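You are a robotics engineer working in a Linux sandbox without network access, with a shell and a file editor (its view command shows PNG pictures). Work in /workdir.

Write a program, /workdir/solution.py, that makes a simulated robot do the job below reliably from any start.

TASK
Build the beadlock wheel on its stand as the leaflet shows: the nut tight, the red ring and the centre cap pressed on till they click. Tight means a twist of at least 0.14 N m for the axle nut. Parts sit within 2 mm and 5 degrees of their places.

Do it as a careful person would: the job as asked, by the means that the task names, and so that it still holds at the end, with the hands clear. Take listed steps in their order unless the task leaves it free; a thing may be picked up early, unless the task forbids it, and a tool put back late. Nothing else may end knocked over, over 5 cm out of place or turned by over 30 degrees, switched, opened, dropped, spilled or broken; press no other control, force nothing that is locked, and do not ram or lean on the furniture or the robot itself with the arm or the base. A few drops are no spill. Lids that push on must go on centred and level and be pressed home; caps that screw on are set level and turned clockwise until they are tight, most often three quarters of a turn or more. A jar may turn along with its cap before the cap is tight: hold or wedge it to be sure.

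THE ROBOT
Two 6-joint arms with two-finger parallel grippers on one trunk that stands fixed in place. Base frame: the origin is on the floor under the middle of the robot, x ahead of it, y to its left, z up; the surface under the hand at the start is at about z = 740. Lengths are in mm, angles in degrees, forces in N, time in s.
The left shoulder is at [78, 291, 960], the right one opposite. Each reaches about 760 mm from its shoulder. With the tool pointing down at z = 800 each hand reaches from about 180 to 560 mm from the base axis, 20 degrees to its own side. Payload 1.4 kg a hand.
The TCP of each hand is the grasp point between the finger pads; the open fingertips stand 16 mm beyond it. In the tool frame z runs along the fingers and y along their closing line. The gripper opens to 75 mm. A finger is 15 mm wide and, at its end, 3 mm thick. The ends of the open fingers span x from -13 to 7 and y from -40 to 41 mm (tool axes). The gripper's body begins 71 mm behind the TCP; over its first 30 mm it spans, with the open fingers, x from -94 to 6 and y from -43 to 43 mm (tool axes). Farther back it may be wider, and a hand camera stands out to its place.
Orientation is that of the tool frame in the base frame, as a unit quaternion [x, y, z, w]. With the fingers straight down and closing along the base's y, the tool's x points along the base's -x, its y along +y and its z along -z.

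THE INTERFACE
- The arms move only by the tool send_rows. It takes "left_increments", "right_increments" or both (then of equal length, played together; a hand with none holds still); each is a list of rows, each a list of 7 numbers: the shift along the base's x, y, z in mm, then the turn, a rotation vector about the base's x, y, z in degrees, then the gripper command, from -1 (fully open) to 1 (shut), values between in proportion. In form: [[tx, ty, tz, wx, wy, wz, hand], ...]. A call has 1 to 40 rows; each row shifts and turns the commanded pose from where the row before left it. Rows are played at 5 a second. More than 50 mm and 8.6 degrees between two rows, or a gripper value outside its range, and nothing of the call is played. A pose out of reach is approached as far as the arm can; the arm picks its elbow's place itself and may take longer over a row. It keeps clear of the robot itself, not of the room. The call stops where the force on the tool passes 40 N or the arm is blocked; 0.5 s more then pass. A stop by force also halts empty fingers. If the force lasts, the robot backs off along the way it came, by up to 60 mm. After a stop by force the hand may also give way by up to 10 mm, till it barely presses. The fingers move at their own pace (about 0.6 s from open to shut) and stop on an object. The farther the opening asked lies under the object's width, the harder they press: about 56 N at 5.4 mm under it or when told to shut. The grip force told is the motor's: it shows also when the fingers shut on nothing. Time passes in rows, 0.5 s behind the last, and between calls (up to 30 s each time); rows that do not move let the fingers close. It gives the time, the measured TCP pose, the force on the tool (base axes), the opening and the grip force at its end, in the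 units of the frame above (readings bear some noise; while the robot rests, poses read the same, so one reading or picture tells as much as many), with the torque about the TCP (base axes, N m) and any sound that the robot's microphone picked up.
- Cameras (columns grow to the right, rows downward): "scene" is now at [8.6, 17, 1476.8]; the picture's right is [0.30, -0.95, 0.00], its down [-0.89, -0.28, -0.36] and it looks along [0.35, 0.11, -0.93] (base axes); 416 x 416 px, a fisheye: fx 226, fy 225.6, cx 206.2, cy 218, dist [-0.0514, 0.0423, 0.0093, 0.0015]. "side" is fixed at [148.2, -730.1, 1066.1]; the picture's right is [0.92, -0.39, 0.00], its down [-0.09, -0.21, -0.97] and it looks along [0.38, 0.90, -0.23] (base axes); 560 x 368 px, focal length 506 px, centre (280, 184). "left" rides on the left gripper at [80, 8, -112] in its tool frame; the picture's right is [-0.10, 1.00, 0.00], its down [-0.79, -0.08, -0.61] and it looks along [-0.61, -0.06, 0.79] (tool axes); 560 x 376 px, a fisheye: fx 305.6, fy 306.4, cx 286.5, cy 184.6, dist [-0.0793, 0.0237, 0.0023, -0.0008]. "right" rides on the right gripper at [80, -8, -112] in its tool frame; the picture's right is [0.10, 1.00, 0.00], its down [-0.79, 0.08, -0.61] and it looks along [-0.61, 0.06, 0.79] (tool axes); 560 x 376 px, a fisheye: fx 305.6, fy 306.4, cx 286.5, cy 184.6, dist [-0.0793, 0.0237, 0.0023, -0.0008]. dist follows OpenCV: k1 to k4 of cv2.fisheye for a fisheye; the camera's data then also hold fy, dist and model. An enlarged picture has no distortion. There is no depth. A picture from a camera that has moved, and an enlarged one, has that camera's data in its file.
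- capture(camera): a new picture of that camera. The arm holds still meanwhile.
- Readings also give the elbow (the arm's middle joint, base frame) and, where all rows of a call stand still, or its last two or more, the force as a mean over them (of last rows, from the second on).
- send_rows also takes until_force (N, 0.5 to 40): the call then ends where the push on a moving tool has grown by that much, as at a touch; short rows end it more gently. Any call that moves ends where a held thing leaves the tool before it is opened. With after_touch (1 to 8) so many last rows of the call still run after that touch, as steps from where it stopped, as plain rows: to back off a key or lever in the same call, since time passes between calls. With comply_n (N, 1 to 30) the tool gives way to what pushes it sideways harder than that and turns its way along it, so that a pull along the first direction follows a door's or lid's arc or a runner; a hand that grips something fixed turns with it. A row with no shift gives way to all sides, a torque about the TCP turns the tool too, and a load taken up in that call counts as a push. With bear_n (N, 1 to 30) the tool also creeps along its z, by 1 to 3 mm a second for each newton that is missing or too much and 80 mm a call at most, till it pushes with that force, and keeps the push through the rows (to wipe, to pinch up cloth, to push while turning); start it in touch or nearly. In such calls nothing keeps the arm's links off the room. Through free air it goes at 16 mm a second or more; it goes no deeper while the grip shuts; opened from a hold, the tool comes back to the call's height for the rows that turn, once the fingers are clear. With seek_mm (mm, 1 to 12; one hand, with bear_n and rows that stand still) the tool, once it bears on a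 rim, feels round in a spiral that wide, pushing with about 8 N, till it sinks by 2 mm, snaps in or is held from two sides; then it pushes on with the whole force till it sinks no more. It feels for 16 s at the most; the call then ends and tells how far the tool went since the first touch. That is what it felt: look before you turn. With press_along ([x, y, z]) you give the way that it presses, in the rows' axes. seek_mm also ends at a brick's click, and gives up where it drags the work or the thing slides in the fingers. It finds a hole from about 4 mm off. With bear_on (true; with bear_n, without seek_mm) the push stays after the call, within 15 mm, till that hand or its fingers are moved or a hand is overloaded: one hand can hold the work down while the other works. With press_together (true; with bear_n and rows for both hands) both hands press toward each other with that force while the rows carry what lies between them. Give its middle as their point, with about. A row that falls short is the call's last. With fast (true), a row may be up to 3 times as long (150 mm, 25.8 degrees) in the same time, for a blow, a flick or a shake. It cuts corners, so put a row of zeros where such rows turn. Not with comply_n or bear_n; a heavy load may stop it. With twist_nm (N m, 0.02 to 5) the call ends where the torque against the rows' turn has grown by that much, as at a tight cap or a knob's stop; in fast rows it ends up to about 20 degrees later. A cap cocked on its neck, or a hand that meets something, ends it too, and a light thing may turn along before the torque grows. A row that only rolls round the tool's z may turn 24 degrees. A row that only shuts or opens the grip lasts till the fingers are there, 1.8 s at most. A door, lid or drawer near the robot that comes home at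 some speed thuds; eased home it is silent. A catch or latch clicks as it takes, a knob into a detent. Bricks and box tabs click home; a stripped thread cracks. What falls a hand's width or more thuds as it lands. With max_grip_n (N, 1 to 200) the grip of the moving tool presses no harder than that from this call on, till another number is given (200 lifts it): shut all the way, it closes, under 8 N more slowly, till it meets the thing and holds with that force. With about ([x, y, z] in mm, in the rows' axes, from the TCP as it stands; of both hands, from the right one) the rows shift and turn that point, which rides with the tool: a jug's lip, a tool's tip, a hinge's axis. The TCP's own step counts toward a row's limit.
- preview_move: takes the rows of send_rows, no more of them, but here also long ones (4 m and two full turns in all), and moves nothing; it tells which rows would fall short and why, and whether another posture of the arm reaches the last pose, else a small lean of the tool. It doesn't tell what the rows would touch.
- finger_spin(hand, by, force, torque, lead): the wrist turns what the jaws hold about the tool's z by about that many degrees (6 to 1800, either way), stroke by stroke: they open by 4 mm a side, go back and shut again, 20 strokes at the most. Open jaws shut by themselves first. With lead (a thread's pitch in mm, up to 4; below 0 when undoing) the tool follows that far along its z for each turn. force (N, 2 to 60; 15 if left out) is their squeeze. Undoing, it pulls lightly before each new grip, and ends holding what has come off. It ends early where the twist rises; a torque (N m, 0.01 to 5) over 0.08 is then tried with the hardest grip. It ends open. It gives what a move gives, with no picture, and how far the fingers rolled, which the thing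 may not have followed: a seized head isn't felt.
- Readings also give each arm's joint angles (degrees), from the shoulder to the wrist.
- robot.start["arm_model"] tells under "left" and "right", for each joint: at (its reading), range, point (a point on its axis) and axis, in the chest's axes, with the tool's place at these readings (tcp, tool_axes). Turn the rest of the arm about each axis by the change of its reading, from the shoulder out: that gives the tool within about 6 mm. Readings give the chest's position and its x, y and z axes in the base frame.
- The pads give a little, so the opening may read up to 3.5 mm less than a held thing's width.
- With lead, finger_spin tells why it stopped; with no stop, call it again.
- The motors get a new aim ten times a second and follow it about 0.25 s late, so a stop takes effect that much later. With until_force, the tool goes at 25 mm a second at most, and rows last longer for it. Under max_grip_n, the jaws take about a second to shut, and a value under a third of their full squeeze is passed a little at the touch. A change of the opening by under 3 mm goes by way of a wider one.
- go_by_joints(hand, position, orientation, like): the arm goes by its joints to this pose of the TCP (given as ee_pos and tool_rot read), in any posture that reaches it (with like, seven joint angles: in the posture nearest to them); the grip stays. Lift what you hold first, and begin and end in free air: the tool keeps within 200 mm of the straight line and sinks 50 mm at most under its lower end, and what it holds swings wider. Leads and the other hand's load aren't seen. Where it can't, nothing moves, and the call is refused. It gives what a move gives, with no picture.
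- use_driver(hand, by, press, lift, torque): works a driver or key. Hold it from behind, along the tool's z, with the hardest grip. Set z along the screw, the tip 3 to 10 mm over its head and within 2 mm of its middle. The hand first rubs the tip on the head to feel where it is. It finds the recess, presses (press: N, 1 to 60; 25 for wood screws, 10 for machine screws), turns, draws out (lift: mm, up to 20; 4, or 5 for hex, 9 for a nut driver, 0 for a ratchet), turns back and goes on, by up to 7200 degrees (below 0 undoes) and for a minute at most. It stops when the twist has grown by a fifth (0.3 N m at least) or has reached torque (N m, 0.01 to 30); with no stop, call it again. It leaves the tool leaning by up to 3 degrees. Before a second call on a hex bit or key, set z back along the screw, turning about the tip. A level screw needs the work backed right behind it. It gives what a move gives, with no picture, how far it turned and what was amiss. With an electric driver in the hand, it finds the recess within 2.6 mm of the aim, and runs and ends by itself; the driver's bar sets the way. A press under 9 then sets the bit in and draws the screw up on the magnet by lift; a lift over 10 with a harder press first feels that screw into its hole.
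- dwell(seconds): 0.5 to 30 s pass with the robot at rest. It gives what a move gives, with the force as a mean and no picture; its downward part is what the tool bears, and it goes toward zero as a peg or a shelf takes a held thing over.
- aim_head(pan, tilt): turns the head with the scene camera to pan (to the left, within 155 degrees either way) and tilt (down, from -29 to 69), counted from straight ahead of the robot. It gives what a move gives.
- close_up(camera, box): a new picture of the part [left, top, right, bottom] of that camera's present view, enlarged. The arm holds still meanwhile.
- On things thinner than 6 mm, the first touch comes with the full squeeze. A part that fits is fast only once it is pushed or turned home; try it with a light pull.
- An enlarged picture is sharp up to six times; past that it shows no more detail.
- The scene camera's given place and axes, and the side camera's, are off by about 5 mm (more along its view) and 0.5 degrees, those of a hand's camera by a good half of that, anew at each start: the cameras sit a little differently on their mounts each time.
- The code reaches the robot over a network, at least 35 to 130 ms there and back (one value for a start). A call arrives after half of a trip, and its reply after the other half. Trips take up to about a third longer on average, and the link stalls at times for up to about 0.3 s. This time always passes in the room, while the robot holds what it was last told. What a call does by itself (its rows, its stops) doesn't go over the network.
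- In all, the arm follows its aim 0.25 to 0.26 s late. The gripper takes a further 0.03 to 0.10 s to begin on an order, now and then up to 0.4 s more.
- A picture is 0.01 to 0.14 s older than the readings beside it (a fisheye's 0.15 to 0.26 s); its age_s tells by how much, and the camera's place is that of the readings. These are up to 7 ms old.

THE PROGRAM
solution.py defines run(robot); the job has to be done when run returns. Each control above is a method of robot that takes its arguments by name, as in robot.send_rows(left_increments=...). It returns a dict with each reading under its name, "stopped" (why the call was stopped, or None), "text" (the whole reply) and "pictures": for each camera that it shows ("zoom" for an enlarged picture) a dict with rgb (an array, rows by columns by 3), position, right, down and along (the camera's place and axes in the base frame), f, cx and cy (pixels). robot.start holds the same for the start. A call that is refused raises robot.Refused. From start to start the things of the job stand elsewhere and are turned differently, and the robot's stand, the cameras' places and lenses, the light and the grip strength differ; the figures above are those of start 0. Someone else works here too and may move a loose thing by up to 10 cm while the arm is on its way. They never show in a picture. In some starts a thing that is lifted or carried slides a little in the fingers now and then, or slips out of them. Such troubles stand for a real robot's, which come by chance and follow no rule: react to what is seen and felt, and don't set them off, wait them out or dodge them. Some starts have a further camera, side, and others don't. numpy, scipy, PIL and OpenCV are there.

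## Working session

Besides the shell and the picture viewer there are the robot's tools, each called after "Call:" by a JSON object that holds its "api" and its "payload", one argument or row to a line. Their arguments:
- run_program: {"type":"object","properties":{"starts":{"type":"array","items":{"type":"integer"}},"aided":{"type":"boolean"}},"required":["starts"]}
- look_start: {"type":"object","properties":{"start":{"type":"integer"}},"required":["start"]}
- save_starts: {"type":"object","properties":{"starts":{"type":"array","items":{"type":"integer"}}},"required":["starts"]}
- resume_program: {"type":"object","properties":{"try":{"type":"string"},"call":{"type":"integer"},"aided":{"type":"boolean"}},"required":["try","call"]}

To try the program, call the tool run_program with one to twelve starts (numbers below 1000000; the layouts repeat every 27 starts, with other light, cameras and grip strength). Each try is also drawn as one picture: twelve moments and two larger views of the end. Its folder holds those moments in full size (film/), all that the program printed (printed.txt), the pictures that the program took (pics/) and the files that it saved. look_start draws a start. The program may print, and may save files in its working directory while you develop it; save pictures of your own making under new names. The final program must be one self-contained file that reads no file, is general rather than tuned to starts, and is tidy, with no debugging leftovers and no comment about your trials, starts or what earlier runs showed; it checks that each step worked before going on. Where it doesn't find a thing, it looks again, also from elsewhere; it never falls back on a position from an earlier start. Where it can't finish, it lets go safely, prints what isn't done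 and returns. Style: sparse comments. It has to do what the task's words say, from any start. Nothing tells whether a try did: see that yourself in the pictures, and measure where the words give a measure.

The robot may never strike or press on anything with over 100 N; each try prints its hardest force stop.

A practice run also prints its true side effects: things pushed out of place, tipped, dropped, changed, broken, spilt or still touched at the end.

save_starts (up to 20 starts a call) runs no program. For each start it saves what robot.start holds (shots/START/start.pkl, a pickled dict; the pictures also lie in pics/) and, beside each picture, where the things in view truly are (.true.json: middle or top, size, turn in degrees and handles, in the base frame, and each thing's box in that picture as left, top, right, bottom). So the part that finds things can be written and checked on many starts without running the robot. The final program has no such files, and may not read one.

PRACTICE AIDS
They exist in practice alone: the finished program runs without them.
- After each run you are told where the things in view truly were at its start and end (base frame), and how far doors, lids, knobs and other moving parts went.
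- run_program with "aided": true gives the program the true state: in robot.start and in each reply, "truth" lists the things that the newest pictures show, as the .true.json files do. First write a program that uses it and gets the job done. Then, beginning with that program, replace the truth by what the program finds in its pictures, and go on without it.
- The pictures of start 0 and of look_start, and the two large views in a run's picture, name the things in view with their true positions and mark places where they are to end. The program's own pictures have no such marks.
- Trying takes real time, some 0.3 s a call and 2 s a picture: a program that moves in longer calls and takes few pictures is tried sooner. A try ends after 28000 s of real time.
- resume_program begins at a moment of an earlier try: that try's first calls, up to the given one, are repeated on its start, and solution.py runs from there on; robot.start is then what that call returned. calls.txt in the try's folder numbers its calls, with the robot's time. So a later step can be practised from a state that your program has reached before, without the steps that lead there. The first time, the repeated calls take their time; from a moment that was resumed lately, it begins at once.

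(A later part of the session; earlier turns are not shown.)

```bash
cd /workdir && cat plan.py bench.py
```

```text
TRAVEL = TABLE + 135
SHOULDER_PLATE = np.array([164.0, 435, 868])
SIDE_WALL, LINK_RADIUS = 375, 45
TOPPLED = 30
WAISTS = {HUB: (14, 18), BACK: (56, 2), BRASS: (50.7, 13), FRONT: (56, 19), NUT: (20, 6), RING: (58, 3.5), CAP: (19, 4.5)}  # width, z


class Grip:
    def on(self, place, heading, lean):
        """The tool's pose on a part, which may stand askew."""
        return self.tool(place.p, heading, lean).turned(turn([0, 0, place.toward]) @ [0, place.tilt, 0], place.p)


class Pinch(Grip):
    """A grip across a part: its width there, the opening before it, the heights of the fingertips and of the contact."""

    def __init__(self, width, opening, low, bite, feel=False):
        self.width, self.opening, self.low, self.bite, self.feel = width, opening, low, bite, feel
        self.leans, self.mounting = {0: 0.8, 10: 0.5, 20: 1.5, 30: 4, 40: 6, 45: 8, 50: 9, 52: 10, -20: 5, -30: 7}, (0, 10, 20, 30)

    def tool(self, foot, heading, lean):
        edge = [(x, 0, z) for z, x, _, _ in FINGER[:5]] + [(x, 0, z) for z, _, x, _ in FINGER[4::-1]]
        pad = np.array(edge) @ tool_axes(0, lean).T
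        level = pad[:, 2].min() + self.bite - self.low
        cuts = [a[0] + (b - a)[0] * (level - a[2]) / (b - a)[2] for a, b in zip(pad, np.roll(pad, 1, 0)) if (a[2] < level) != (b[2] < level)]
        middle = min(np.mean(cuts), min(cuts) + 9)
        return Pose(foot, turn([0, 0, heading])) @ Pose([-middle, 0, self.bite - level], tool_axes(0, lean))

    def slope(self, tool):
        return UP


class WaistPinch(Pinch):
    """A grip for turning a part that lies on its side or its head."""

    def __init__(self, shape, place):
        width, self.waist = WAISTS[shape]
        over_ground = place.at([0, 0, self.waist])[2] - shape.levels(place)[0]
        super().__init__(width, min(width + 18, 74), -min(over_ground - 1, max(self.waist, 3.5), 5), 0)
        self.leans = dict.fromkeys((-40, -35, -30, -15, 0, 15, 30, 40, 45, 50), 0)

    def on(self, place, heading, lean):
        return self.tool(place.at([0, 0, self.waist]), heading, lean)


class WallPinch(Grip):
    """A slanting grip on the tyre's wall: one finger on the bore's edge, the other off the table under the shoulder."""

    width, opening, low, feel = 43, 58, 0, True
    leans = mounting = {45: 0.3, -45: 0.3, 40: 0, -40: 0}

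    def slope(self, tool):
        return UP - 0.6 * tool.R[:, 2] * [1, 1, 0]

    def tool(self, foot, heading, lean):
        c, s = np.cos(np.radians(lean)), abs(np.sin(np.radians(lean)))
        r, z = np.array([53, 2.5 * s]) + self.opening / 2 * np.array([-c, s]) + 15.5 * np.array([s, c])
        return Pose(foot, turn([0, 0, heading])) @ Pose([-3.5, -np.sign(lean) * r, z], turn([lean, 0, 0]) @ tool_axes(0, 0))


def hand_points(gap):
    """Points on the fingers, and on the gripper's body, wrist, camera and line of sight, in the tool's frame."""
    fingers = [(x, s * (gap / 2 + y), z) for z, x0, x1, t in FINGER for x in np.linspace(x0, x1, 4) for y in (0, t) for s in (-1, 1)]
    body = [(x, y * wide, z) for x in np.linspace(-94, 10, 6) for y in np.linspace(-1, 1, 5) for wide, z in ((44, -71), (66, -101))]
    wrist = [(-45 + 42 * np.cos(a), 42 * np.sin(a), z) for a in np.arange(8) * np.pi / 4 for z in (-130, -170, -210)]
    lens = [(80, 0, -112) + turn([0, -38, 0]) @ c for c in itertools.product((-15, 0, 15), (-23, 0, 23), (-28, 4))]
    boom = [(x, 0, -100 - x / 3) for x in (25, 45, 65)]
    sight = [(80 * t, 0, -112 * t) for t in (0.7, 0.8, 0.9)]
    return np.array(fingers, float), np.array(body + wrist + lens + boom + sight, float)


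def off_plate(pts):
    return np.max(np.c_[pts[:, 0], np.abs(pts[:, 1]), pts[:, 2]] - SHOULDER_PLATE, axis=1)


class Room:
    """What the hands must keep off."""

    def __init__(self):
        self.layout, self.stand, self.places, self.built = None, None, {}, []

    def stacked(self):
        return [(AXLE, self.stand)] + [(shape, self.stand @ at) for shape, at in self.built]

    def stack(self):
        return Group([(STAND, Pose([0, 0, 0])), *self.built])

    def may_hold(self, shape, point):
        """Whether a part could stand at a point: between the table's edge and the leaflet, and off the other things."""
        taken = [(self.stand.p, 55)] + [(pose.p, other.radius) for other, pose in self.places.items() if other is not shape]
        return -212 < self.layout.local(point)[0] < 195 - shape.radius and all(
            np.linalg.norm((point - p)[:2]) > r + min(shape.radius, 25) - 6 for p, r in taken)

    def distance(self, pts, without=()):
        z, found = pts[:, 2], [off_plate(pts)]
        on_stand = np.abs(self.stand.local(pts))
        found.append(np.max(on_stand - [55, 62, 12], axis=1))
        for shape, pose in [*self.places.items(), *self.stacked()]:
            if shape not in without and not (AXLE in without and pose.p[2] > TABLE + 5):
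                found.append(np.maximum(np.hypot(*(pts - pose.p).T[:2]) - shape.radius, z - pose.p[2] - shape.height))
        return np.min(found, axis=0)

    def free_spots(self, shape, arm):
        """Places on the mat where a part can be put down, handiest first."""
        spots = self.layout.at([(x, y, 0) for x in range(-150, 51, 25) for y in range(-175, 176, 25)])
        room = self.distance(spots + 5 * UP, (shape,)) - shape.radius
        cost = np.abs(np.linalg.norm((spots - arm.kin.pts[0])[:, :2], axis=1) - 420) - 3 * np.minimum(room, 50)
        return [spots[i] for i in np.argsort(cost) if room[i] > 22 and spots[i, 0] > 275]

    def off_wall(self, pts):
        return SIDE_WALL - self.layout.local(pts)[:, 1].max()

    def clearance(self, tool, gap, without=()):
        fingers, body = (tool.at(pts) for pts in hand_points(gap))
        off_leaflet = (145 - self.layout.local(body) @ [0.8, 0, -0.6]).min()
        return min(self.distance(fingers, without).min() + 3, self.distance(body).min() - 4, body[:, 2].min() - TABLE - 4,
                   off_leaflet, self.off_wall(body))


def posture(arm, tool):
    """Joint angles for a pose, and a cost that grows as they near their limits."""
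    out = tool.p[:2] - arm.kin.pts[0, :2]
    if np.linalg.norm(out) > 740:
        return None, np.inf
    bearing = np.degrees(np.arctan2(out[1], out[0]))
    seed = arm.kin.q0 + [0, 10, 0, 0, 0, 0]
    here = arm.kin.forward(seed)[0].p[:2] - arm.kin.pts[0, :2]
    seed[0] += (bearing - np.degrees(np.arctan2(here[1], here[0]))) * arm.kin.axes[0, 2]
    seed[5] = 0
    q = arm.cal.joints(tool, seed, 2)
    if q is None:
        return None, np.inf
    margin = np.minimum(q - arm.kin.lim[:, 0], arm.kin.lim[:, 1] - q)
    return (q, np.exp(([0, 0, 24, 0, 0, 0] - margin) / [10, 10, 18, 6, 10, 14]).sum() * 6) if margin.min() > 3 else (None, np.inf)


def aloft(tool):
    return tool.shifted(UP * max(TRAVEL - tool.p[2], 0))


def pose_cost(arm, room, tool, gap, without):
    """How awkward it is to come down on a pose from the travelling height."""
    strain, free = 0.0, np.inf
    for pose in (tool, aloft(tool)):
        q, cost = posture(arm, pose)
        if q is None:
            return np.inf
        told, joints, _ = arm.kin.forward(q)
        strain = max(strain, cost)
        free = min(free, room.clearance(pose, gap, without), off_plate(told.at(np.vstack(hand_points(gap)))).min() - 6,
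                   room.off_wall(joints[2:] + pose.p - told.p) - LINK_RADIUS)
        if free < 2:
            return np.inf
    return strain + 15 * np.exp(-free / 5)


def sixths(angle):
    return (angle + 30) % 60 - 30


def best_landing(arm, room, held, gap, foot, yaw=None):
    """The cost and the yaw of the best way to set a held part upright on a spot; `yaw` is asked up to sixths of a turn."""
    ahead = (Pose([0, 0, 0], tool_axes(arm.bearing(foot), 0)) @ held).yaw
    yaws = ahead + np.arange(-120, 121, 20) if yaw is None else ahead + sixths(yaw - ahead) + np.arange(-120, 121, 60)
    best = (np.inf, None)
    for y in sorted(yaws, key=lambda y: abs(y - ahead)):
        if abs(y - ahead) / 60 < best[0]:
            tool = Pose(foot, turn([0, 0, y])) @ held.inv()
            best = min(best, (abs(y - ahead) / 60 + pose_cost(arm, room, tool, gap, (AXLE,)), y), key=lambda b: b[0])
    return best


def best_rest(arm, room, shape, held, gap, spots):
    """The cost and the tool's pose for putting a held part on one of some spots, as nearly upright as the hand allows."""
    best = (np.inf, None)
    for tilt, (i, spot) in itertools.product(sorted(range(-110, 111, 5), key=abs), enumerate(spots)):
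        cost = 0.3 * abs(tilt) + tilt ** 2 / 300 + 0.1 * i
        part = Pose([0, 0, 0], turn(tilt * held.R[1]))
        tool = part @ held.inv()
        fingers, body = (tool.at(pts)[:, 2].min() for pts in hand_points(gap))
        ground = Pose([*shape.middle(part)[:2], min(shape.levels(part)[0], fingers + 1)])
        if cost < best[0] and body > ground.p[2]:
            more, yaw = best_landing(arm, room, tool.inv() @ ground, gap, spot)
            if cost + more < best[0]:
                best = cost + more, Pose(spot, turn([0, 0, yaw])) @ ground.inv() @ tool
    return best


def aligned(shape, place, heading):
    """The nearest heading at which the fingers meet a part squarely."""
    if TOPPLED < place.tilt < 170:
        return heading + (place.toward - heading + 90) % 180 - 90
    return heading + sixths(place.yaw - heading) * (shape is HUB)


def grips(arms, shape, leans, place):
    """The ways to take a part, cheapest first by their lean and twist: cost, arm, heading and lean."""
    ways = []
    for arm, (lean, cost) in itertools.product(arms, leans.items()):
        bearing = arm.bearing(place.p)
        twists = np.arange(-120, 121, 15) if cost < 6 else np.arange(-60, 61, 5)
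        for heading in np.unique(aligned(shape, place, bearing + twists).round(2)):
            ways.append((cost + abs(heading - bearing) / 60, arm, heading, lean))
    return sorted(ways, key=lambda way: way[0])


def best_grip(arms, room, shape, grip, leans, place, onward, failed=()):
    """The best way to take a part; onward(arm, held) is the cost of what follows."""
    best, later = (np.inf, None, None, None), {}
    without = (shape, AXLE) if shape.levels(place)[0] > TABLE + 15 else (shape,)
    for cost, arm, heading, lean in grips(arms, shape, {lean: grip.leans[lean] for lean in leans}, place):
        if cost >= best[0]:
            break
        cost += 3 * sum(way[0] is arm and abs(way[1] - heading) < 25 and abs(way[2] - lean) < 8 for way in failed)
        tool = grip.on(place, heading, lean)
        held = tool.inv() @ place
        alike = arm, *held.R[:, 2].round(2), round(sixths(place.yaw - heading)) * (shape.sixfold and place.tilt < TOPPLED)
        if cost + later.get(alike, 0) < best[0]:
            cost += pose_cost(arm, room, tool, grip.opening, without)
            if cost < best[0] and shape is TYRE:
                if pose_cost(arm, room, tool.shifted(70 * grip.slope(tool)), grip.opening, without) == np.inf:
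                    continue
            if cost < best[0] and alike not in later:
                later[alike] = onward(arm, held)
            best = min(best, (cost + later.get(alike, 0), arm, heading, lean), key=lambda b: b[0])
    return best


MAT_HUE = np.array([-0.11, 0, 0.07])


class Eyes:
    """Finds things with the hand cameras, which are placed in the room by the mat's grid."""

    def __init__(self, robot, room):
        self.robot, self.room = robot, room
        self.mat, self.anchored = None, []
        self.tints = dict.fromkeys(("scene", "left", "right"), np.zeros(3))

    def enlarged(self, camera, u, v, half):
        reply = self.robot.close_up(camera=camera, box=[u - half, v - half, u + half, v + half])
        return Picture(reply["pictures"]["zoom"], self.tints[camera])

    def head_views(self, pan):
        """Enlarged pictures from the head that together cover the table."""
        self.robot.aim_head(pan=pan, tilt=58)
        head = Picture(self.robot.capture(camera="scene")["pictures"]["scene"])
        grey_plate = np.array([(x, y, SHOULDER_PLATE[2]) for x in range(70, 141, 10) for y in range(-150, 151, 15)])
        self.tints["scene"] = head.balance(grey_plate, 0)
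        middles = head.pixels(list(itertools.product((300, 600), (-290, -40, 210, 480), [TABLE])))
        return [self.enlarged("scene", int(u), int(v), 50) for u, v in np.clip(middles, 50, len(head.rgb) - 50)]

    def survey(self, pics):
        """Finds the stand and as many parts as it can in the head's pictures."""
        room = self.room
        heading = grid_heading(pics)
        stand, score = search(pics, STAND, np.array([450, 80, TABLE]), 480, yaws=(heading, heading + 90))
        note("survey", heading, stand and stand.p, stand and stand.yaw, score)
        if score < 0.3:
            return False
        room.layout = room.stand = self.mat = stand @ Pose([0, 0, 0], turn([0, 0, 180 * (stand.R[0, 0] < 0)]))
        for shape in (RING, NUT, TYRE, BACK, FRONT, BRASS, CAP, HUB):
            pose, score = search(pics, shape, stand.p, 330, room)
            note("   ", pose and pose.p, score)
            if score > (0.3 if shape is HUB else 0.43):
                room.places[shape] = pose
        return True

    def snap(self, arm, point, size):
        """An enlarged hand picture, about `size` mm wide at a point."""
        cam = arm.lens.placed(arm.tool @ arm.mount)
        h, w = cam.rgb.shape[:2]
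        half = int(np.clip(size / 2 * cam.f[0] / np.linalg.norm(point - cam.p), 47, h / 2 - 1))
        u, v = (int(c) for c in np.clip(cam.pixels(point), half, [w - half, h - half]))
        pic = self.enlarged(arm.side, u, v, half)
        pic.mount = arm.mount @ (arm.told @ arm.nominal).inv() @ pic.pose
        pic.mark_fingers(pic.mount, arm.gap)
        dump(pic, arm, self)
        return pic.placed(arm.tool @ pic.mount)

    def fit_fingers(self, arm):
        """Finds how the camera sits on the hand by the outline of the open fingers."""
        pic = self.snap(arm, arm.tool.p, 150)
        pic, pic.hand = pic.placed(pic.mount), None
        lines = [(FINGER_OUTLINE + [0, arm.gap / 2, 0]) * [1, side, 1] for side in (-1, 1)]
        fingers = Shape([(0, 0), (1, 0), (1, 1)], [], marks=np.vstack([segment(a, b, 0.5) for c in lines for a, b in zip(c, c[1:])]))
        _, uv, normal = pic.visible(fingers, Pose([0, 0, 0]))
        px = pic.f[0] / 150
        fits = [refine(pic, fingers, Pose(pic.R @ np.r_[shift / px, 0]), [4, 4, 4, 0.2, 0.2, 0.2], widths=COARSE_TO_FINE)
                for shift, _ in pic.slides(uv, normal, 9 * px)]
        pose, score = max(fits, key=lambda fit: fit[1])
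        note("fingers", pose.p, score)
        if score > 0.55:
            arm.mount = arm.mount.shifted(-pose.p)
        return score > 0.55

    def covered(self, pic, arm):
        """The pixels where known things hide the mat."""
        room, mask = self.room, pic.hand[2].copy()
        hulls = [room.stand.at(list(itertools.product((-59, 59), (-66, 66), (0, 13))))]
        bodies = [*room.places.items(), *room.stacked(), *[(shape, arm.tool @ pose) for shape, pose in arm.holding]]
        hulls += [pose.at(np.vstack([circle(shape.radius + 3, z, gap=20)[:, :3] for z in (0, shape.height)])) for shape, pose in bodies]
        for pts in hulls:
            if ((pts - pic.p) @ pic.R[:, 2]).min() > 10:
                cv2.fillConvexPoly(mask, cv2.convexHull(pic.pixels(pts).round().astype(np.int32)), 1)
        return mask > 0

    def wide_views(self, arm):
        """Wide hand pictures: the middle of the view, then its sides, first the one toward the stand."""
        cam = arm.lens.placed(arm.tool @ arm.mount)
        middle, *sides = cam.p + 200 * cam.rays([(286, 130), (170, 130), (400, 130)])
        yield self.snap(arm, middle, 400)
        for point in sorted(sides, key=lambda point: np.linalg.norm(point - self.room.stand.p)):
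            yield self.snap(arm, point, 150)

    def by_grid(self, pic, arm):
        found = grid_pose(pic, self.mat, self.covered(pic, arm))
        if found is None or np.trace(found[1][:3, :3]) > 2.0 ** 2:
            return None
        return found[0], found[1] + np.diag([0.1, 0.1, 0.1, 0.03, 0.03, 0.03]) ** 2

    def anchor(self, arm):
        """Ties an arm to the mat's squares by the stand."""
        room, fits = self.room, []
        round_stand = room.stand.at([(x, y, 0) for x in range(-120, 61, 10) for y in range(-120, 121, 10) if max(-x, abs(y)) > 75])
        for wide in self.wide_views(arm):
            self.tints[arm.side] = wide.balance(round_stand, MAT_HUE)
            found = self.by_grid(wide, arm)
            if found:
                close = self.snap(arm, room.stand.at([0, 0, 25]), 230)
                stand, score = find_upright(close.placed(found[0] @ wide.pose.inv() @ close.pose), room.stack(), room.stand, 45, count=5)
                note("anchor", wide.pose.to(found[0]), stand.p - room.stand.p, stand.yaw, score)
                fits.append((score, stand, wide.mount, *found))
                if score > 0.52:
                    break
        arm.cal.come_to(arm.q)
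        for score, stand, mount, seen, noise in sorted(fits, key=lambda fit: -fit[0]):
            shift = (room.stand.p - stand.p) * [1, 1, 0]
            if self.anchored:
                shift = self.mat.R @ (np.round(shift @ self.mat.R / PITCH) * PITCH)
            if score > 0.35 and arm.cal.learn(arm.q, mount, seen.shifted(shift), noise):
                self.mat, room.stand = self.mat if self.anchored else self.mat.shifted(shift), stand.shifted(shift)
                self.anchored.append(arm)
                return

    def learn_from(self, pic, arm):
        found = self.by_grid(pic, arm)
        if not found:
            return False
        seen, noise = found
        weight = np.linalg.inv(arm.cal.spread(arm.q, seen.p) + noise)
        options = [seen.shifted(self.mat.R @ [i * PITCH, j * PITCH, 0]) for i in (-1, 0, 1) for j in (-1, 0, 1)]
        seen = min(options, key=lambda pose: pic.pose.to(pose) @ weight @ pic.pose.to(pose))
        note("   fix", pic.pose.to(seen), round(pic.pose.to(seen) @ weight @ pic.pose.to(seen)), np.sqrt(np.diag(noise)[:3]))
        return arm.cal.learn(arm.q, pic.mount, seen, noise)

    def fix(self, arm):
        """Finds where the hand truly is."""
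        arm.cal.come_to(arm.q)
        for pic in self.wide_views(arm):
            self.learn_from(pic, arm)
            if arm.cal.spread(arm.q, arm.tool.p)[2, 2] < 0.4 ** 2:
                return
        note("WEAK FIX", arm.cal.spread(arm.q, arm.tool.p)[2, 2] ** .5)

    def locate(self, arm, shape, pose, reach):
        """The pose of an upright part on the table near where it is thought to be, or None."""
        pic = self.snap(arm, shape.middle(pose), 2 * (shape.radius + reach) + 16)
        others = [(other, at) for other, at in self.room.places.items() if other is not shape] + self.room.stacked()
        if pose.tilt < 0.1:
            pose, score = find_upright(pic, shape, pose, reach, others)
        else:
            pose, score = fit_near(pic, shape, [pose], pose, [5, 5, 1, 3, 3, 8], others, reach)
        note("   locate", pose.p, pose.yaw, score, has_colour(pic, shape, pose))
        show("locate", pic, [(shape, pose)], others)
        return pose if score > 0.3 else None

    def sees(self, arm, point):
        cam = arm.lens.placed(arm.tool @ arm.mount)
        u, v = cam.pixels(point)
        return 70 < u < 490 and 15 < v < 160 and np.linalg.norm(point - cam.p) < 1.9 * (cam.p[2] - TABLE)

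    def look_round(self, arm, shape, point):
        """Searches the table round a point for a part."""
        pic = self.snap(arm, point, 190 + 2 * shape.radius)
        pose, score = search([pic], shape, point, 135, self.room)
        note("look round", point, None if pose is None else pose.p, score)
        return self.locate(arm, shape, pose, 8) if score > 0.3 else None

    def in_grip(self, arm, shape, pose):
        """Measures how a part that still stands on its ground lies between the shut fingers."""
        self.fix(arm)
        pic = self.snap(arm, shape.middle(pose), 2 * min(shape.radius, 40) + 50)
        across = arm.tool.R[:, 1]
        if shape is not TYRE:
            pose = pose.shifted(across * (across @ (arm.tool.p - shape.middle(pose))))
        seen, score = fit_near(pic, shape, [pose], pose, [2, 2, 0.02, 1, 1, 5] if shape is not TYRE else [3, 3, 2, 5, 5, 0], (), 4)
        note("   grip", pose.to(seen), score)
        show("grip", pic, [(shape, seen)])
        arm.taken = arm.tool.inv() @ (seen if score > 0.3 else pose)
        arm.holding = [(shape, arm.taken)]

    def in_hand(self, pic, arm, others=(), settled=True):
        """Brings the pose of the held part in the tool's frame up to date. Gives the fit's score."""
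        (shape, held), tool = arm.holding[0], pic.pose @ pic.mount.inv()
        pose, pinch = tool @ held, tool.at([0, 0, 9])
        best = fit_near(pic, shape, [pose], pose, [0.6, 0.4, 0.5, 0.8, 1.2, 1], others, 2, tool.R)
        if shape is TYRE:
            turns = [(a, b, 0) for a in range(-40, 41, 8) for b in (-8, 0, 8)] if not settled else [(4, 0, 0), (-4, 0, 0)]
        else:
            turns = [(0, b, 0) for b in ((-20, -10, 10, 20) if not settled else (-7, 7))]
        guesses = [pose] + [pose.turned(tool.R @ a, pinch) for a in turns]
        loose = fit_near(pic, shape, guesses, None, [4, 3, 4, 6, 6, 6] if shape is TYRE else [1, 1, 1, 2, 6, 6], others, 8, tool.R)
        note("   hand", held.to(tool.inv() @ best[0]), best[1], held.to(tool.inv() @ loose[0]), loose[1])
        turned = np.linalg.norm(best[0].to(loose[0])[3:])
        pose, score = loose if loose[1] > best[1] + 0.05 + min(0.015 * turned, 0.15) else best
        if shape is not TYRE:
            # One picture tells little of depth, so the gripped spot is taken to slide straight down only.
            first = tool @ arm.taken
            spot = [0, 0, np.clip(first.local(pinch)[2], 0, shape.height)]
            ray = pose.at(spot) - pic.p
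            pose = pose.shifted(ray * ((first.at(spot) - pose.at(spot))[:2] @ ray[:2]) / (ray[:2] @ ray[:2]))
            note("      since grip", first.to(pose))
        show("held", pic, [(shape, pose)], others)
        if score > 0.25:
            arm.holding = [(shape, tool.inv() @ pose)]
        return score

    def felt_at(self, arm, higher):
        """Moves the held part's pose along the line of sight, where touch shows it to be higher than it seemed."""
        shape, held = arm.holding[0]
        ray = held.p - arm.mount.p
        shift = ray * higher / (arm.tool.R @ ray)[2]
        arm.taken, arm.holding = arm.taken.shifted(shift), [(shape, held.shifted(shift))]
        note("felt", shift)

    def at_stand(self, arm):
        """One look at the stand and at what the hand holds over it: the stand's pose as this arm sees it, or None."""
        room = self.room
        pic = self.snap(arm, room.stand.at([0, 0, 45]), 175)
        arm.cal.come_to(arm.q)
        sure = self.learn_from(pic, arm)
        pic = pic.placed(arm.tool @ pic.mount)
        if arm.holding:
            self.in_hand(pic, arm, room.stacked())
        others = [(shape, arm.tool @ pose) for shape, pose in arm.holding]
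        stack = room.stack()
        stand, score = fit_near(pic, stack, [room.stand], room.stand, [3, 3, 0.2, 0.05, 0.05, 1] if sure else [3, 3, 1, 0.2, 0.2, 1], others, 8)
        if sure:
            still = refine(pic, stack, room.stand, [0.2, 0.2, 0.1, 0.02, 0.02, 0.1], others, widths=COARSE_TO_FINE[2:])
            note("   still", room.stand.to(still[0]), still[1], room.stand.to(stand), score)
            if score < max(still[1] + 0.08, 0.35):
                stand, score = still
            else:
                room.stand = stand
        note("   stand", room.stand.to(stand), score, sure)
        show("stand", pic, [(stack, stand)], others)
        return stand if score > (0.17 if sure else 0.25) else None

    def find_stand(self, arm):
        """Searches for the stand round its last place."""
        room = self.room
        self.fix(arm)
        pic = self.snap(arm, room.stand.p, 400)
        stack = room.stack()
        stand, score = max((find_upright(pic, stack, room.stand.turned([0, 0, yaw], room.stand.p), 115, room.places.items())
                            for yaw in range(-60, 61, 12)), key=lambda fit: fit[1])
        note("find stand", room.stand.to(stand), score)
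        if score > 0.3:
            room.stand = stand
```

```bash
cd /workdir && sed -n 1,330p job.py
```

```text
class Step:
    """A part, the grip on it, its foot's heights over the table (at first touch, when surely on, when let go, when
    home), and the fingers' opening for pushing on it."""

    def __init__(self, shape, grip, mouth, on, let_go, seat, push=None):
        self.shape, self.name, self.grip, self.push = shape, NAMES[shape], grip, push
        self.mouth, self.on, self.let_go, self.seat = mouth, on, let_go, seat


STEPS = [Step(HUB, Pinch(14, 32, 17, 27), 73, 67, 25.5, 25.5),
         Step(BACK, Pinch(56, 72, 0, 2, feel=True), 50, 44, 17.5, 17.5),
         Step(TYRE, WallPinch(), 23.5, 22, 19.5, 19.5, push=66),
         Step(BRASS, Pinch(50.7, 66, 17, 21.5), 59.5, 53.5, 47, 30, push=44),
         Step(FRONT, Pinch(43.4, 49, 21, 23, feel=True), 54.5, 48.5, 43.5, 43.5),
         Step(NUT, Pinch(20, 36, 5.5, 9), 73, 69.3, 67.5, 61.3),
         Step(RING, Pinch(58, 72, 0, 2.5, feel=True), 67.5, 66, 64, 64, push=48),
         Step(CAP, Pinch(19, 36, 3, 6), 78.5, 77, 73, 73, push=0)]
THREAD_PITCH, TIGHT, AMPLE_TWIST = 1.0, 0.14, 0.24
PECKS = [(0, 0), (0, 0), (1.2, 0), (-1.2, 0), (0, 1.2), (0, -1.2), (2.4, 0), (-2.4, 0)]


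class Job:
    def __init__(self, robot):
        self.robot, self.room = robot, Room()
        self.eyes = Eyes(robot, self.room)
        self.arms = [Arm(robot, "left"), Arm(robot, "right")]
        self.working, self.grip, self.seen_stand, self.hex_yaw = None, None, None, None
        self.failed, self.taken_by, self.fast, self.pushes = [], None, False, 0

    def park(self, arm, wider=0):
        if arm.tool.p[2] < TRAVEL - 10:
            arm.move(aloft(arm.tool), hold=0)
        arm.swing(arm.joints(Pose([215, (325 + wider) * arm.sign, 990], tool_axes(wider * arm.sign, 0))))

    def travel(self, arm, goal):
        way, stopped = arm.tool.to(goal), None
        if np.linalg.norm(way[:2]) > 25 or np.linalg.norm(way[3:]) > 12:
            q = posture(arm, aloft(goal))[0]
            if q is None:
                raise Trouble("a pose is out of the %s arm's reach" % arm.side)
            if arm.tool.p[2] < TRAVEL - 10:
                arm.move(aloft(arm.tool), hold=0)
            stopped = arm.swing(q, 0)
        if stopped or arm.move(goal, hold=2):
            raise Trouble("the %s arm was stopped on its way" % arm.side)

    def use(self, arm):
        """Clears the table for an arm and, the first time, finds how its hand and camera truly stand."""
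        if self.working not in (None, arm):
            self.park(self.working)
        self.working, stand = arm, self.room.stand.p
        for back, aside in ((0, 0), (60, 0), (30, 25), (30, -25)):
            if arm in self.eyes.anchored:
                return
            out = np.r_[(stand - arm.kin.pts[0])[:2], 0]
            point = stand - unit(out) * (max(np.linalg.norm(out) - 500, 0) + back) + 140 * UP
            arm.open_to(75, 0)
            self.travel(arm, Pose(point, tool_axes(arm.bearing(stand) + aside, 20)))
            if self.eyes.fit_fingers(arm):
                self.eyes.anchor(arm)
        if arm not in self.eyes.anchored:
            raise Trouble("the %s hand's camera did not find the stand" % arm.side)

    def landing(self, arm, step, held):
        yaw = self.hex_yaw if step.shape in (BACK, FRONT) else None
        return best_landing(arm, self.room, held, step.grip.opening, self.room.stand.at([0, 0, step.let_go]), yaw)

    def plan(self, step):
        """The grip, arm, heading and lean to take a part with, and spots to shift it to if that grip can't mount it."""
        room, shape, place = self.room, step.shape, self.room.places[step.shape]
        grip = step.grip if place.tilt < TOPPLED or shape is TYRE else WaistPinch(shape, place)

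        def direct(place):
            return best_grip(self.arms, room, shape, grip, grip.mounting, place,
                             lambda arm, held: self.landing(arm, step, held)[0] + 0.7 * (arm is not self.working), self.failed)

        def shifted(spots):
            return best_grip(spots, room, shape, grip, grip.leans, place,
                             lambda arm, held: best_rest(arm, room, shape, held, grip.opening, spots[arm])[0], self.failed)

        if grip is step.grip:
            spots = dict.fromkeys(self.arms)
            cost, *way = direct(place)
        else:
            spots = {arm: room.free_spots(shape, arm)[:9:4] for arm in self.arms}
            cost, *way = shifted(spots)
        note("plan", cost, way[0] and way[0].side, np.array(way[1:]), place.tilt)
        if cost > 14 and grip is step.grip:
            for arm in sorted(self.arms, key=lambda arm: np.linalg.norm(arm.kin.pts[0] - place.p)):
                for spot in room.free_spots(shape, arm)[:12:2]:
                    detour, *first = shifted({arm: [spot]})
                    if detour < np.inf and direct(Pose(spot))[0] < 14:
                        note("relay", detour, arm.side, first[1:], spot)
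                        return (grip, *first, [spot])
        if cost == np.inf:
            raise NoGrip("neither arm can take the " + step.name)
        return (grip, *way, spots[way[0]])

    def sight(self, arm, shape, reach):
        """Looks at a part from where the hand stands. Tells whether it lies within `reach` of its known place."""
        self.eyes.fix(arm)
        place = self.eyes.locate(arm, shape, self.room.places[shape], reach)
        if place is None:
            self.find(shape, self.room.places[shape].p)
        else:
            self.room.places[shape] = place
        return place is not None

    def view(self, point):
        """Brings a hand's camera over a point of the table. Gives the arm, or None if neither gets there."""
        ways = []
        for arm, (lean, ahead) in itertools.product(self.arms, {10: 55, 0: 25, 20: 90, 30: 140, -20: -30}.items()):
            heading = arm.bearing(point)
            tool = Pose(point + turn([0, 0, heading]) @ [-ahead, 0, 150], tool_axes(heading, lean))
            ways.append((pose_cost(arm, self.room, tool, 75, ()) + abs(lean - 5) / 10 + 3 * (arm is not self.working), arm, tool))
        cost, arm, tool = min(ways, key=lambda way: way[0])
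        if cost == np.inf:
            return None
        self.use(arm)
        arm.open_to(75, 0)
        self.travel(arm, tool)
        self.eyes.fix(arm)
        return arm

    def scan(self, shape, near, thorough):
        """Searches the table for a part, nearest places first; if thorough, each place from a viewpoint of its own."""
        grid = self.room.layout.at([(x, y, 0) for x in (-170, -40, 90) for y in range(-260, 261, 130)])
        points = [near * [1, 1, 0] + TABLE * UP] + sorted(grid, key=lambda point: np.linalg.norm(point - near))
        unseen = set(range(len(points)))
        for i, point in enumerate(points):
            arm = self.view(point) if thorough or i in unseen else None
            if arm is None:
                continue
            for j in [i] + [j for j in sorted(unseen - {i}) if self.eyes.sees(arm, points[j])]:
                unseen.discard(j)
                place = self.eyes.look_round(arm, shape, points[j])
                if place is not None:
                    self.room.places[shape] = place
                    return True
        return False

    def find(self, shape, near):
        """Finds a part with the hand cameras. Before a second search, checks that no other part was mistaken for it."""
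        places = self.room.places
        places.pop(shape, None)
        if self.scan(shape, near, False):
            return
        for other, place in list(places.items()):
            arm = self.view(place.p)
            if arm is None or self.eyes.locate(arm, other, place, 20) is None:
                del places[other]
        if not self.scan(shape, near, True):
            raise Trouble("the %s is nowhere to be seen" % NAMES[shape])

    def fetch(self, step):
        """Takes a part in a grip that can mount it, and gives the arm."""
        shape, seen_by = step.shape, None
        for _ in range(14):
            grip, arm, heading, lean, spots = self.plan(step)
            self.grip, self.taken_by = grip, (arm, heading, lean)
            self.use(arm)
            arm.open_to(grip.opening, 0)
            self.travel(arm, grip.on(self.room.places[shape], heading, lean).shifted(UP * (62 - grip.low)))
            if arm is not seen_by:
                seen_by = arm if self.sight(arm, shape, 20) else None
                continue
            seen_by = None
            if self.grasp(arm, shape, heading, lean):
                if spots is None:
                    return arm
                self.set_down(arm, spots)
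        raise Trouble("the %s could not be taken" % step.name)

    def grasp(self, arm, shape, heading, lean):
        room, grip = self.room, self.grip
        goal = grip.on(room.places[shape], heading, lean)
        above = shape.levels(room.places[shape])[1] - goal.at(hand_points(grip.opening)[0])[:, 2].min() + 8
        for _ in range(4):
            if arm.hover(goal, above, grip.slope(goal)):
                raise Trouble("the %s arm was stopped over the %s" % (arm.side, NAMES[shape]))
            if not self.sight(arm, shape, 6):
                return False
            goal = grip.on(room.places[shape], aligned(shape, room.places[shape], heading), lean)
            note("above", arm.tool.to(goal.shifted(arm.slope * above)), arm.astray(goal, above))
            if arm.astray(goal, above) < 2.5:
                break
        arm.sink(goal, 1.5 * grip.feel)
        note("down", arm.tool.to(goal), arm.force)
        arm.relax()
        arm.open_to(0, 4)
        note("gap", arm.gap, grip.width, arm.tool.to(goal), arm.force)
        if abs(arm.gap + 1 - grip.width) > (4 if shape is TYRE else 2.5):
            self.failed.append(self.taken_by)
            arm.open_to(grip.opening, 4)
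            return False
        self.eyes.in_grip(arm, shape, room.places.pop(shape))
        arm.span = arm.gap
        arm.rise(40, hold=2)
        pic = self.eyes.snap(arm, shape.middle(arm.tool @ arm.taken), 2 * min(shape.radius, 40) + 50)
        self.eyes.in_hand(pic, arm, settled=False)
        return True

    def let_go(self, arm, grip):
        arm.relax()
        arm.holding = []
        arm.open_to(min(arm.gap + 1 + min(12, grip.opening - arm.gap), 75), 4)
        arm.move(arm.tool.shifted(-25 * arm.tool.R[:, 2] if isinstance(grip, WallPinch) else 12 * UP), 4, 0)
        arm.move(aloft(arm.tool).shifted(-UP * 15), 15, 2)

    def set_down(self, arm, spots):
        shape, held = arm.holding[0]
        goal = best_rest(arm, self.room, shape, held, self.grip.opening, spots)[1]
        if goal is None:
            raise Trouble("the %s can't be put down" % NAMES[shape])
        self.travel(arm, goal.shifted(UP * 30))
        self.eyes.fix(arm)
        arm.hover(goal, 10)
        arm.sink(goal)
        arm.press(3)
        now = arm.tool @ held
        note("set down", arm.tool.to(goal), now.tilt, shape.levels(now), arm.force)
        if now.tilt < 20:
            self.room.places[shape] = Pose([*now.p[:2], TABLE], turn([0, 0, now.yaw]))
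        self.let_go(arm, self.grip)
        if now.tilt >= 20:
            self.find(shape, now.p)

    def look(self, arm):
        """Looks at the stand, and gives the pose of the held part over it."""
        self.seen_stand = self.eyes.at_stand(arm) or self.eyes.at_stand(arm)
        if self.seen_stand is None:
            raise StandLost("the stand is not where it was")
        return self.seen_stand.inv() @ arm.tool @ arm.holding[0][1] if arm.holding else None

    def over(self, arm, yaw, point):
        return Pose(self.seen_stand.at(point), turn([0, 0, yaw])) @ arm.holding[0][1].inv()

    def line_up(self, arm, yaw, point):
        """Rehearses the dive to a point, stopping short of it, till the part is seen to come down true."""
        for _ in range(3):
            arm.hover(self.over(arm, yaw, point), 7)
            seen = self.look(arm)
            note(" rehearse", seen.p - point - 7 * UP, seen.tilt)
            if np.linalg.norm((seen.p - point)[:2]) < 1.1 and seen.tilt < 2.5:
                break

    def enter(self, arm, step):
        """Brings the held part down past the point where it first meets the stack."""
        cost, yaw = self.landing(arm, step, arm.holding[0][1])
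        if cost == np.inf:
            raise Trouble("the %s can't be mounted from this grip" % step.name)
        self.seen_stand = self.room.stand
        self.travel(arm, self.over(arm, yaw, [0, 0, 92]))
        self.look(arm)
        outward = self.room.stand.R.T @ turn([0, 0, arm.bearing(self.room.stand.p)])
        for peck in PECKS:
            point = outward @ [*peck, step.mouth - 3]
            self.line_up(arm, yaw, point)
            arm.sink(self.over(arm, yaw, point), 1)
            if "snap" in arm.heard:
                return yaw
            seen = self.look(arm)
            note(" try", seen.p, seen.tilt, arm.force, arm.heard)
            if seen.p[2] > step.mouth - 1.5:
                arm.wiggle(1.5, 3 * step.shape.sixfold)
                seen = self.look(arm)
                note(" wiggle", seen.p, seen.tilt, arm.force, arm.heard)
            if step.on < seen.p[2] < step.mouth - 1.5:
                arm.move(self.over(arm, yaw, [0, 0, step.on - 3]), 3, 2)
                seen = self.look(arm)
                note(" deeper", seen.p, seen.tilt, arm.force, arm.heard)
            if step.on < seen.p[2] < step.mouth + 0.7 and step.shape is TYRE:
                seen = self.press_home(arm, step)
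            if seen.p[2] <= step.on:
                return yaw
            if step.shape is not TYRE and 1.2 < abs(seen.p[2] - step.mouth) < 6:
                self.eyes.felt_at(arm, step.mouth - seen.p[2])
        raise Trouble("the %s would not go on" % step.name)

    def mount(self, arm, step):
        """Puts the held part on the stack and lets go. Gives its yaw."""
        arm.heard = ""
        yaw = self.enter(arm, step)
        if step.shape in (RING, CAP):
            self.fast = self.click_home(arm)
        elif step.shape is NUT:
            arm.press(4)
        else:
            arm.move(self.over(arm, yaw, [0, 0, step.let_go]), 5)
            note("lowered", arm.force)
            if step.let_go == step.seat:
                self.press_home(arm, step)
        self.let_go(arm, step.grip)
        return yaw

    def press_home(self, arm, step):
        for force in (5, 7, 10):
            arm.press(force)
            seen = self.look(arm)
            note("pressed", seen.p, seen.tilt, arm.force)
            if seen.p[2] < step.seat + 2:
                return seen
            arm.wiggle(1.5, 3 * step.shape.sixfold)
        return self.look(arm)

    def clicks(self, arm, forces):
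        for force in forces:
            if "snap" not in arm.heard:
                arm.press(force)
                note("press", force, arm.force, arm.heard)
        return "snap" in arm.heard

    def holds(self, arm):
        """Tries the gripped part with a light pull."""
        arm.relax()
        start = arm.tool
        for height in (4, 7, 9):
            arm.move(start.shifted(UP * height), 3, 2)
            note("pull", arm.tool.p[2] - start.p[2], arm.force)
            if arm.tool.p[2] > start.p[2] + 4.5:
                arm.move(start, 3)
                return False
        return True

    def click_home(self, arm):
        """Presses the gripped part on. A click can go unheard, so a pull settles the doubt."""
        for forces in ((4, 9, 14, 19), (10, 17, 23)):
            if self.clicks(arm, forces) or self.holds(arm):
```

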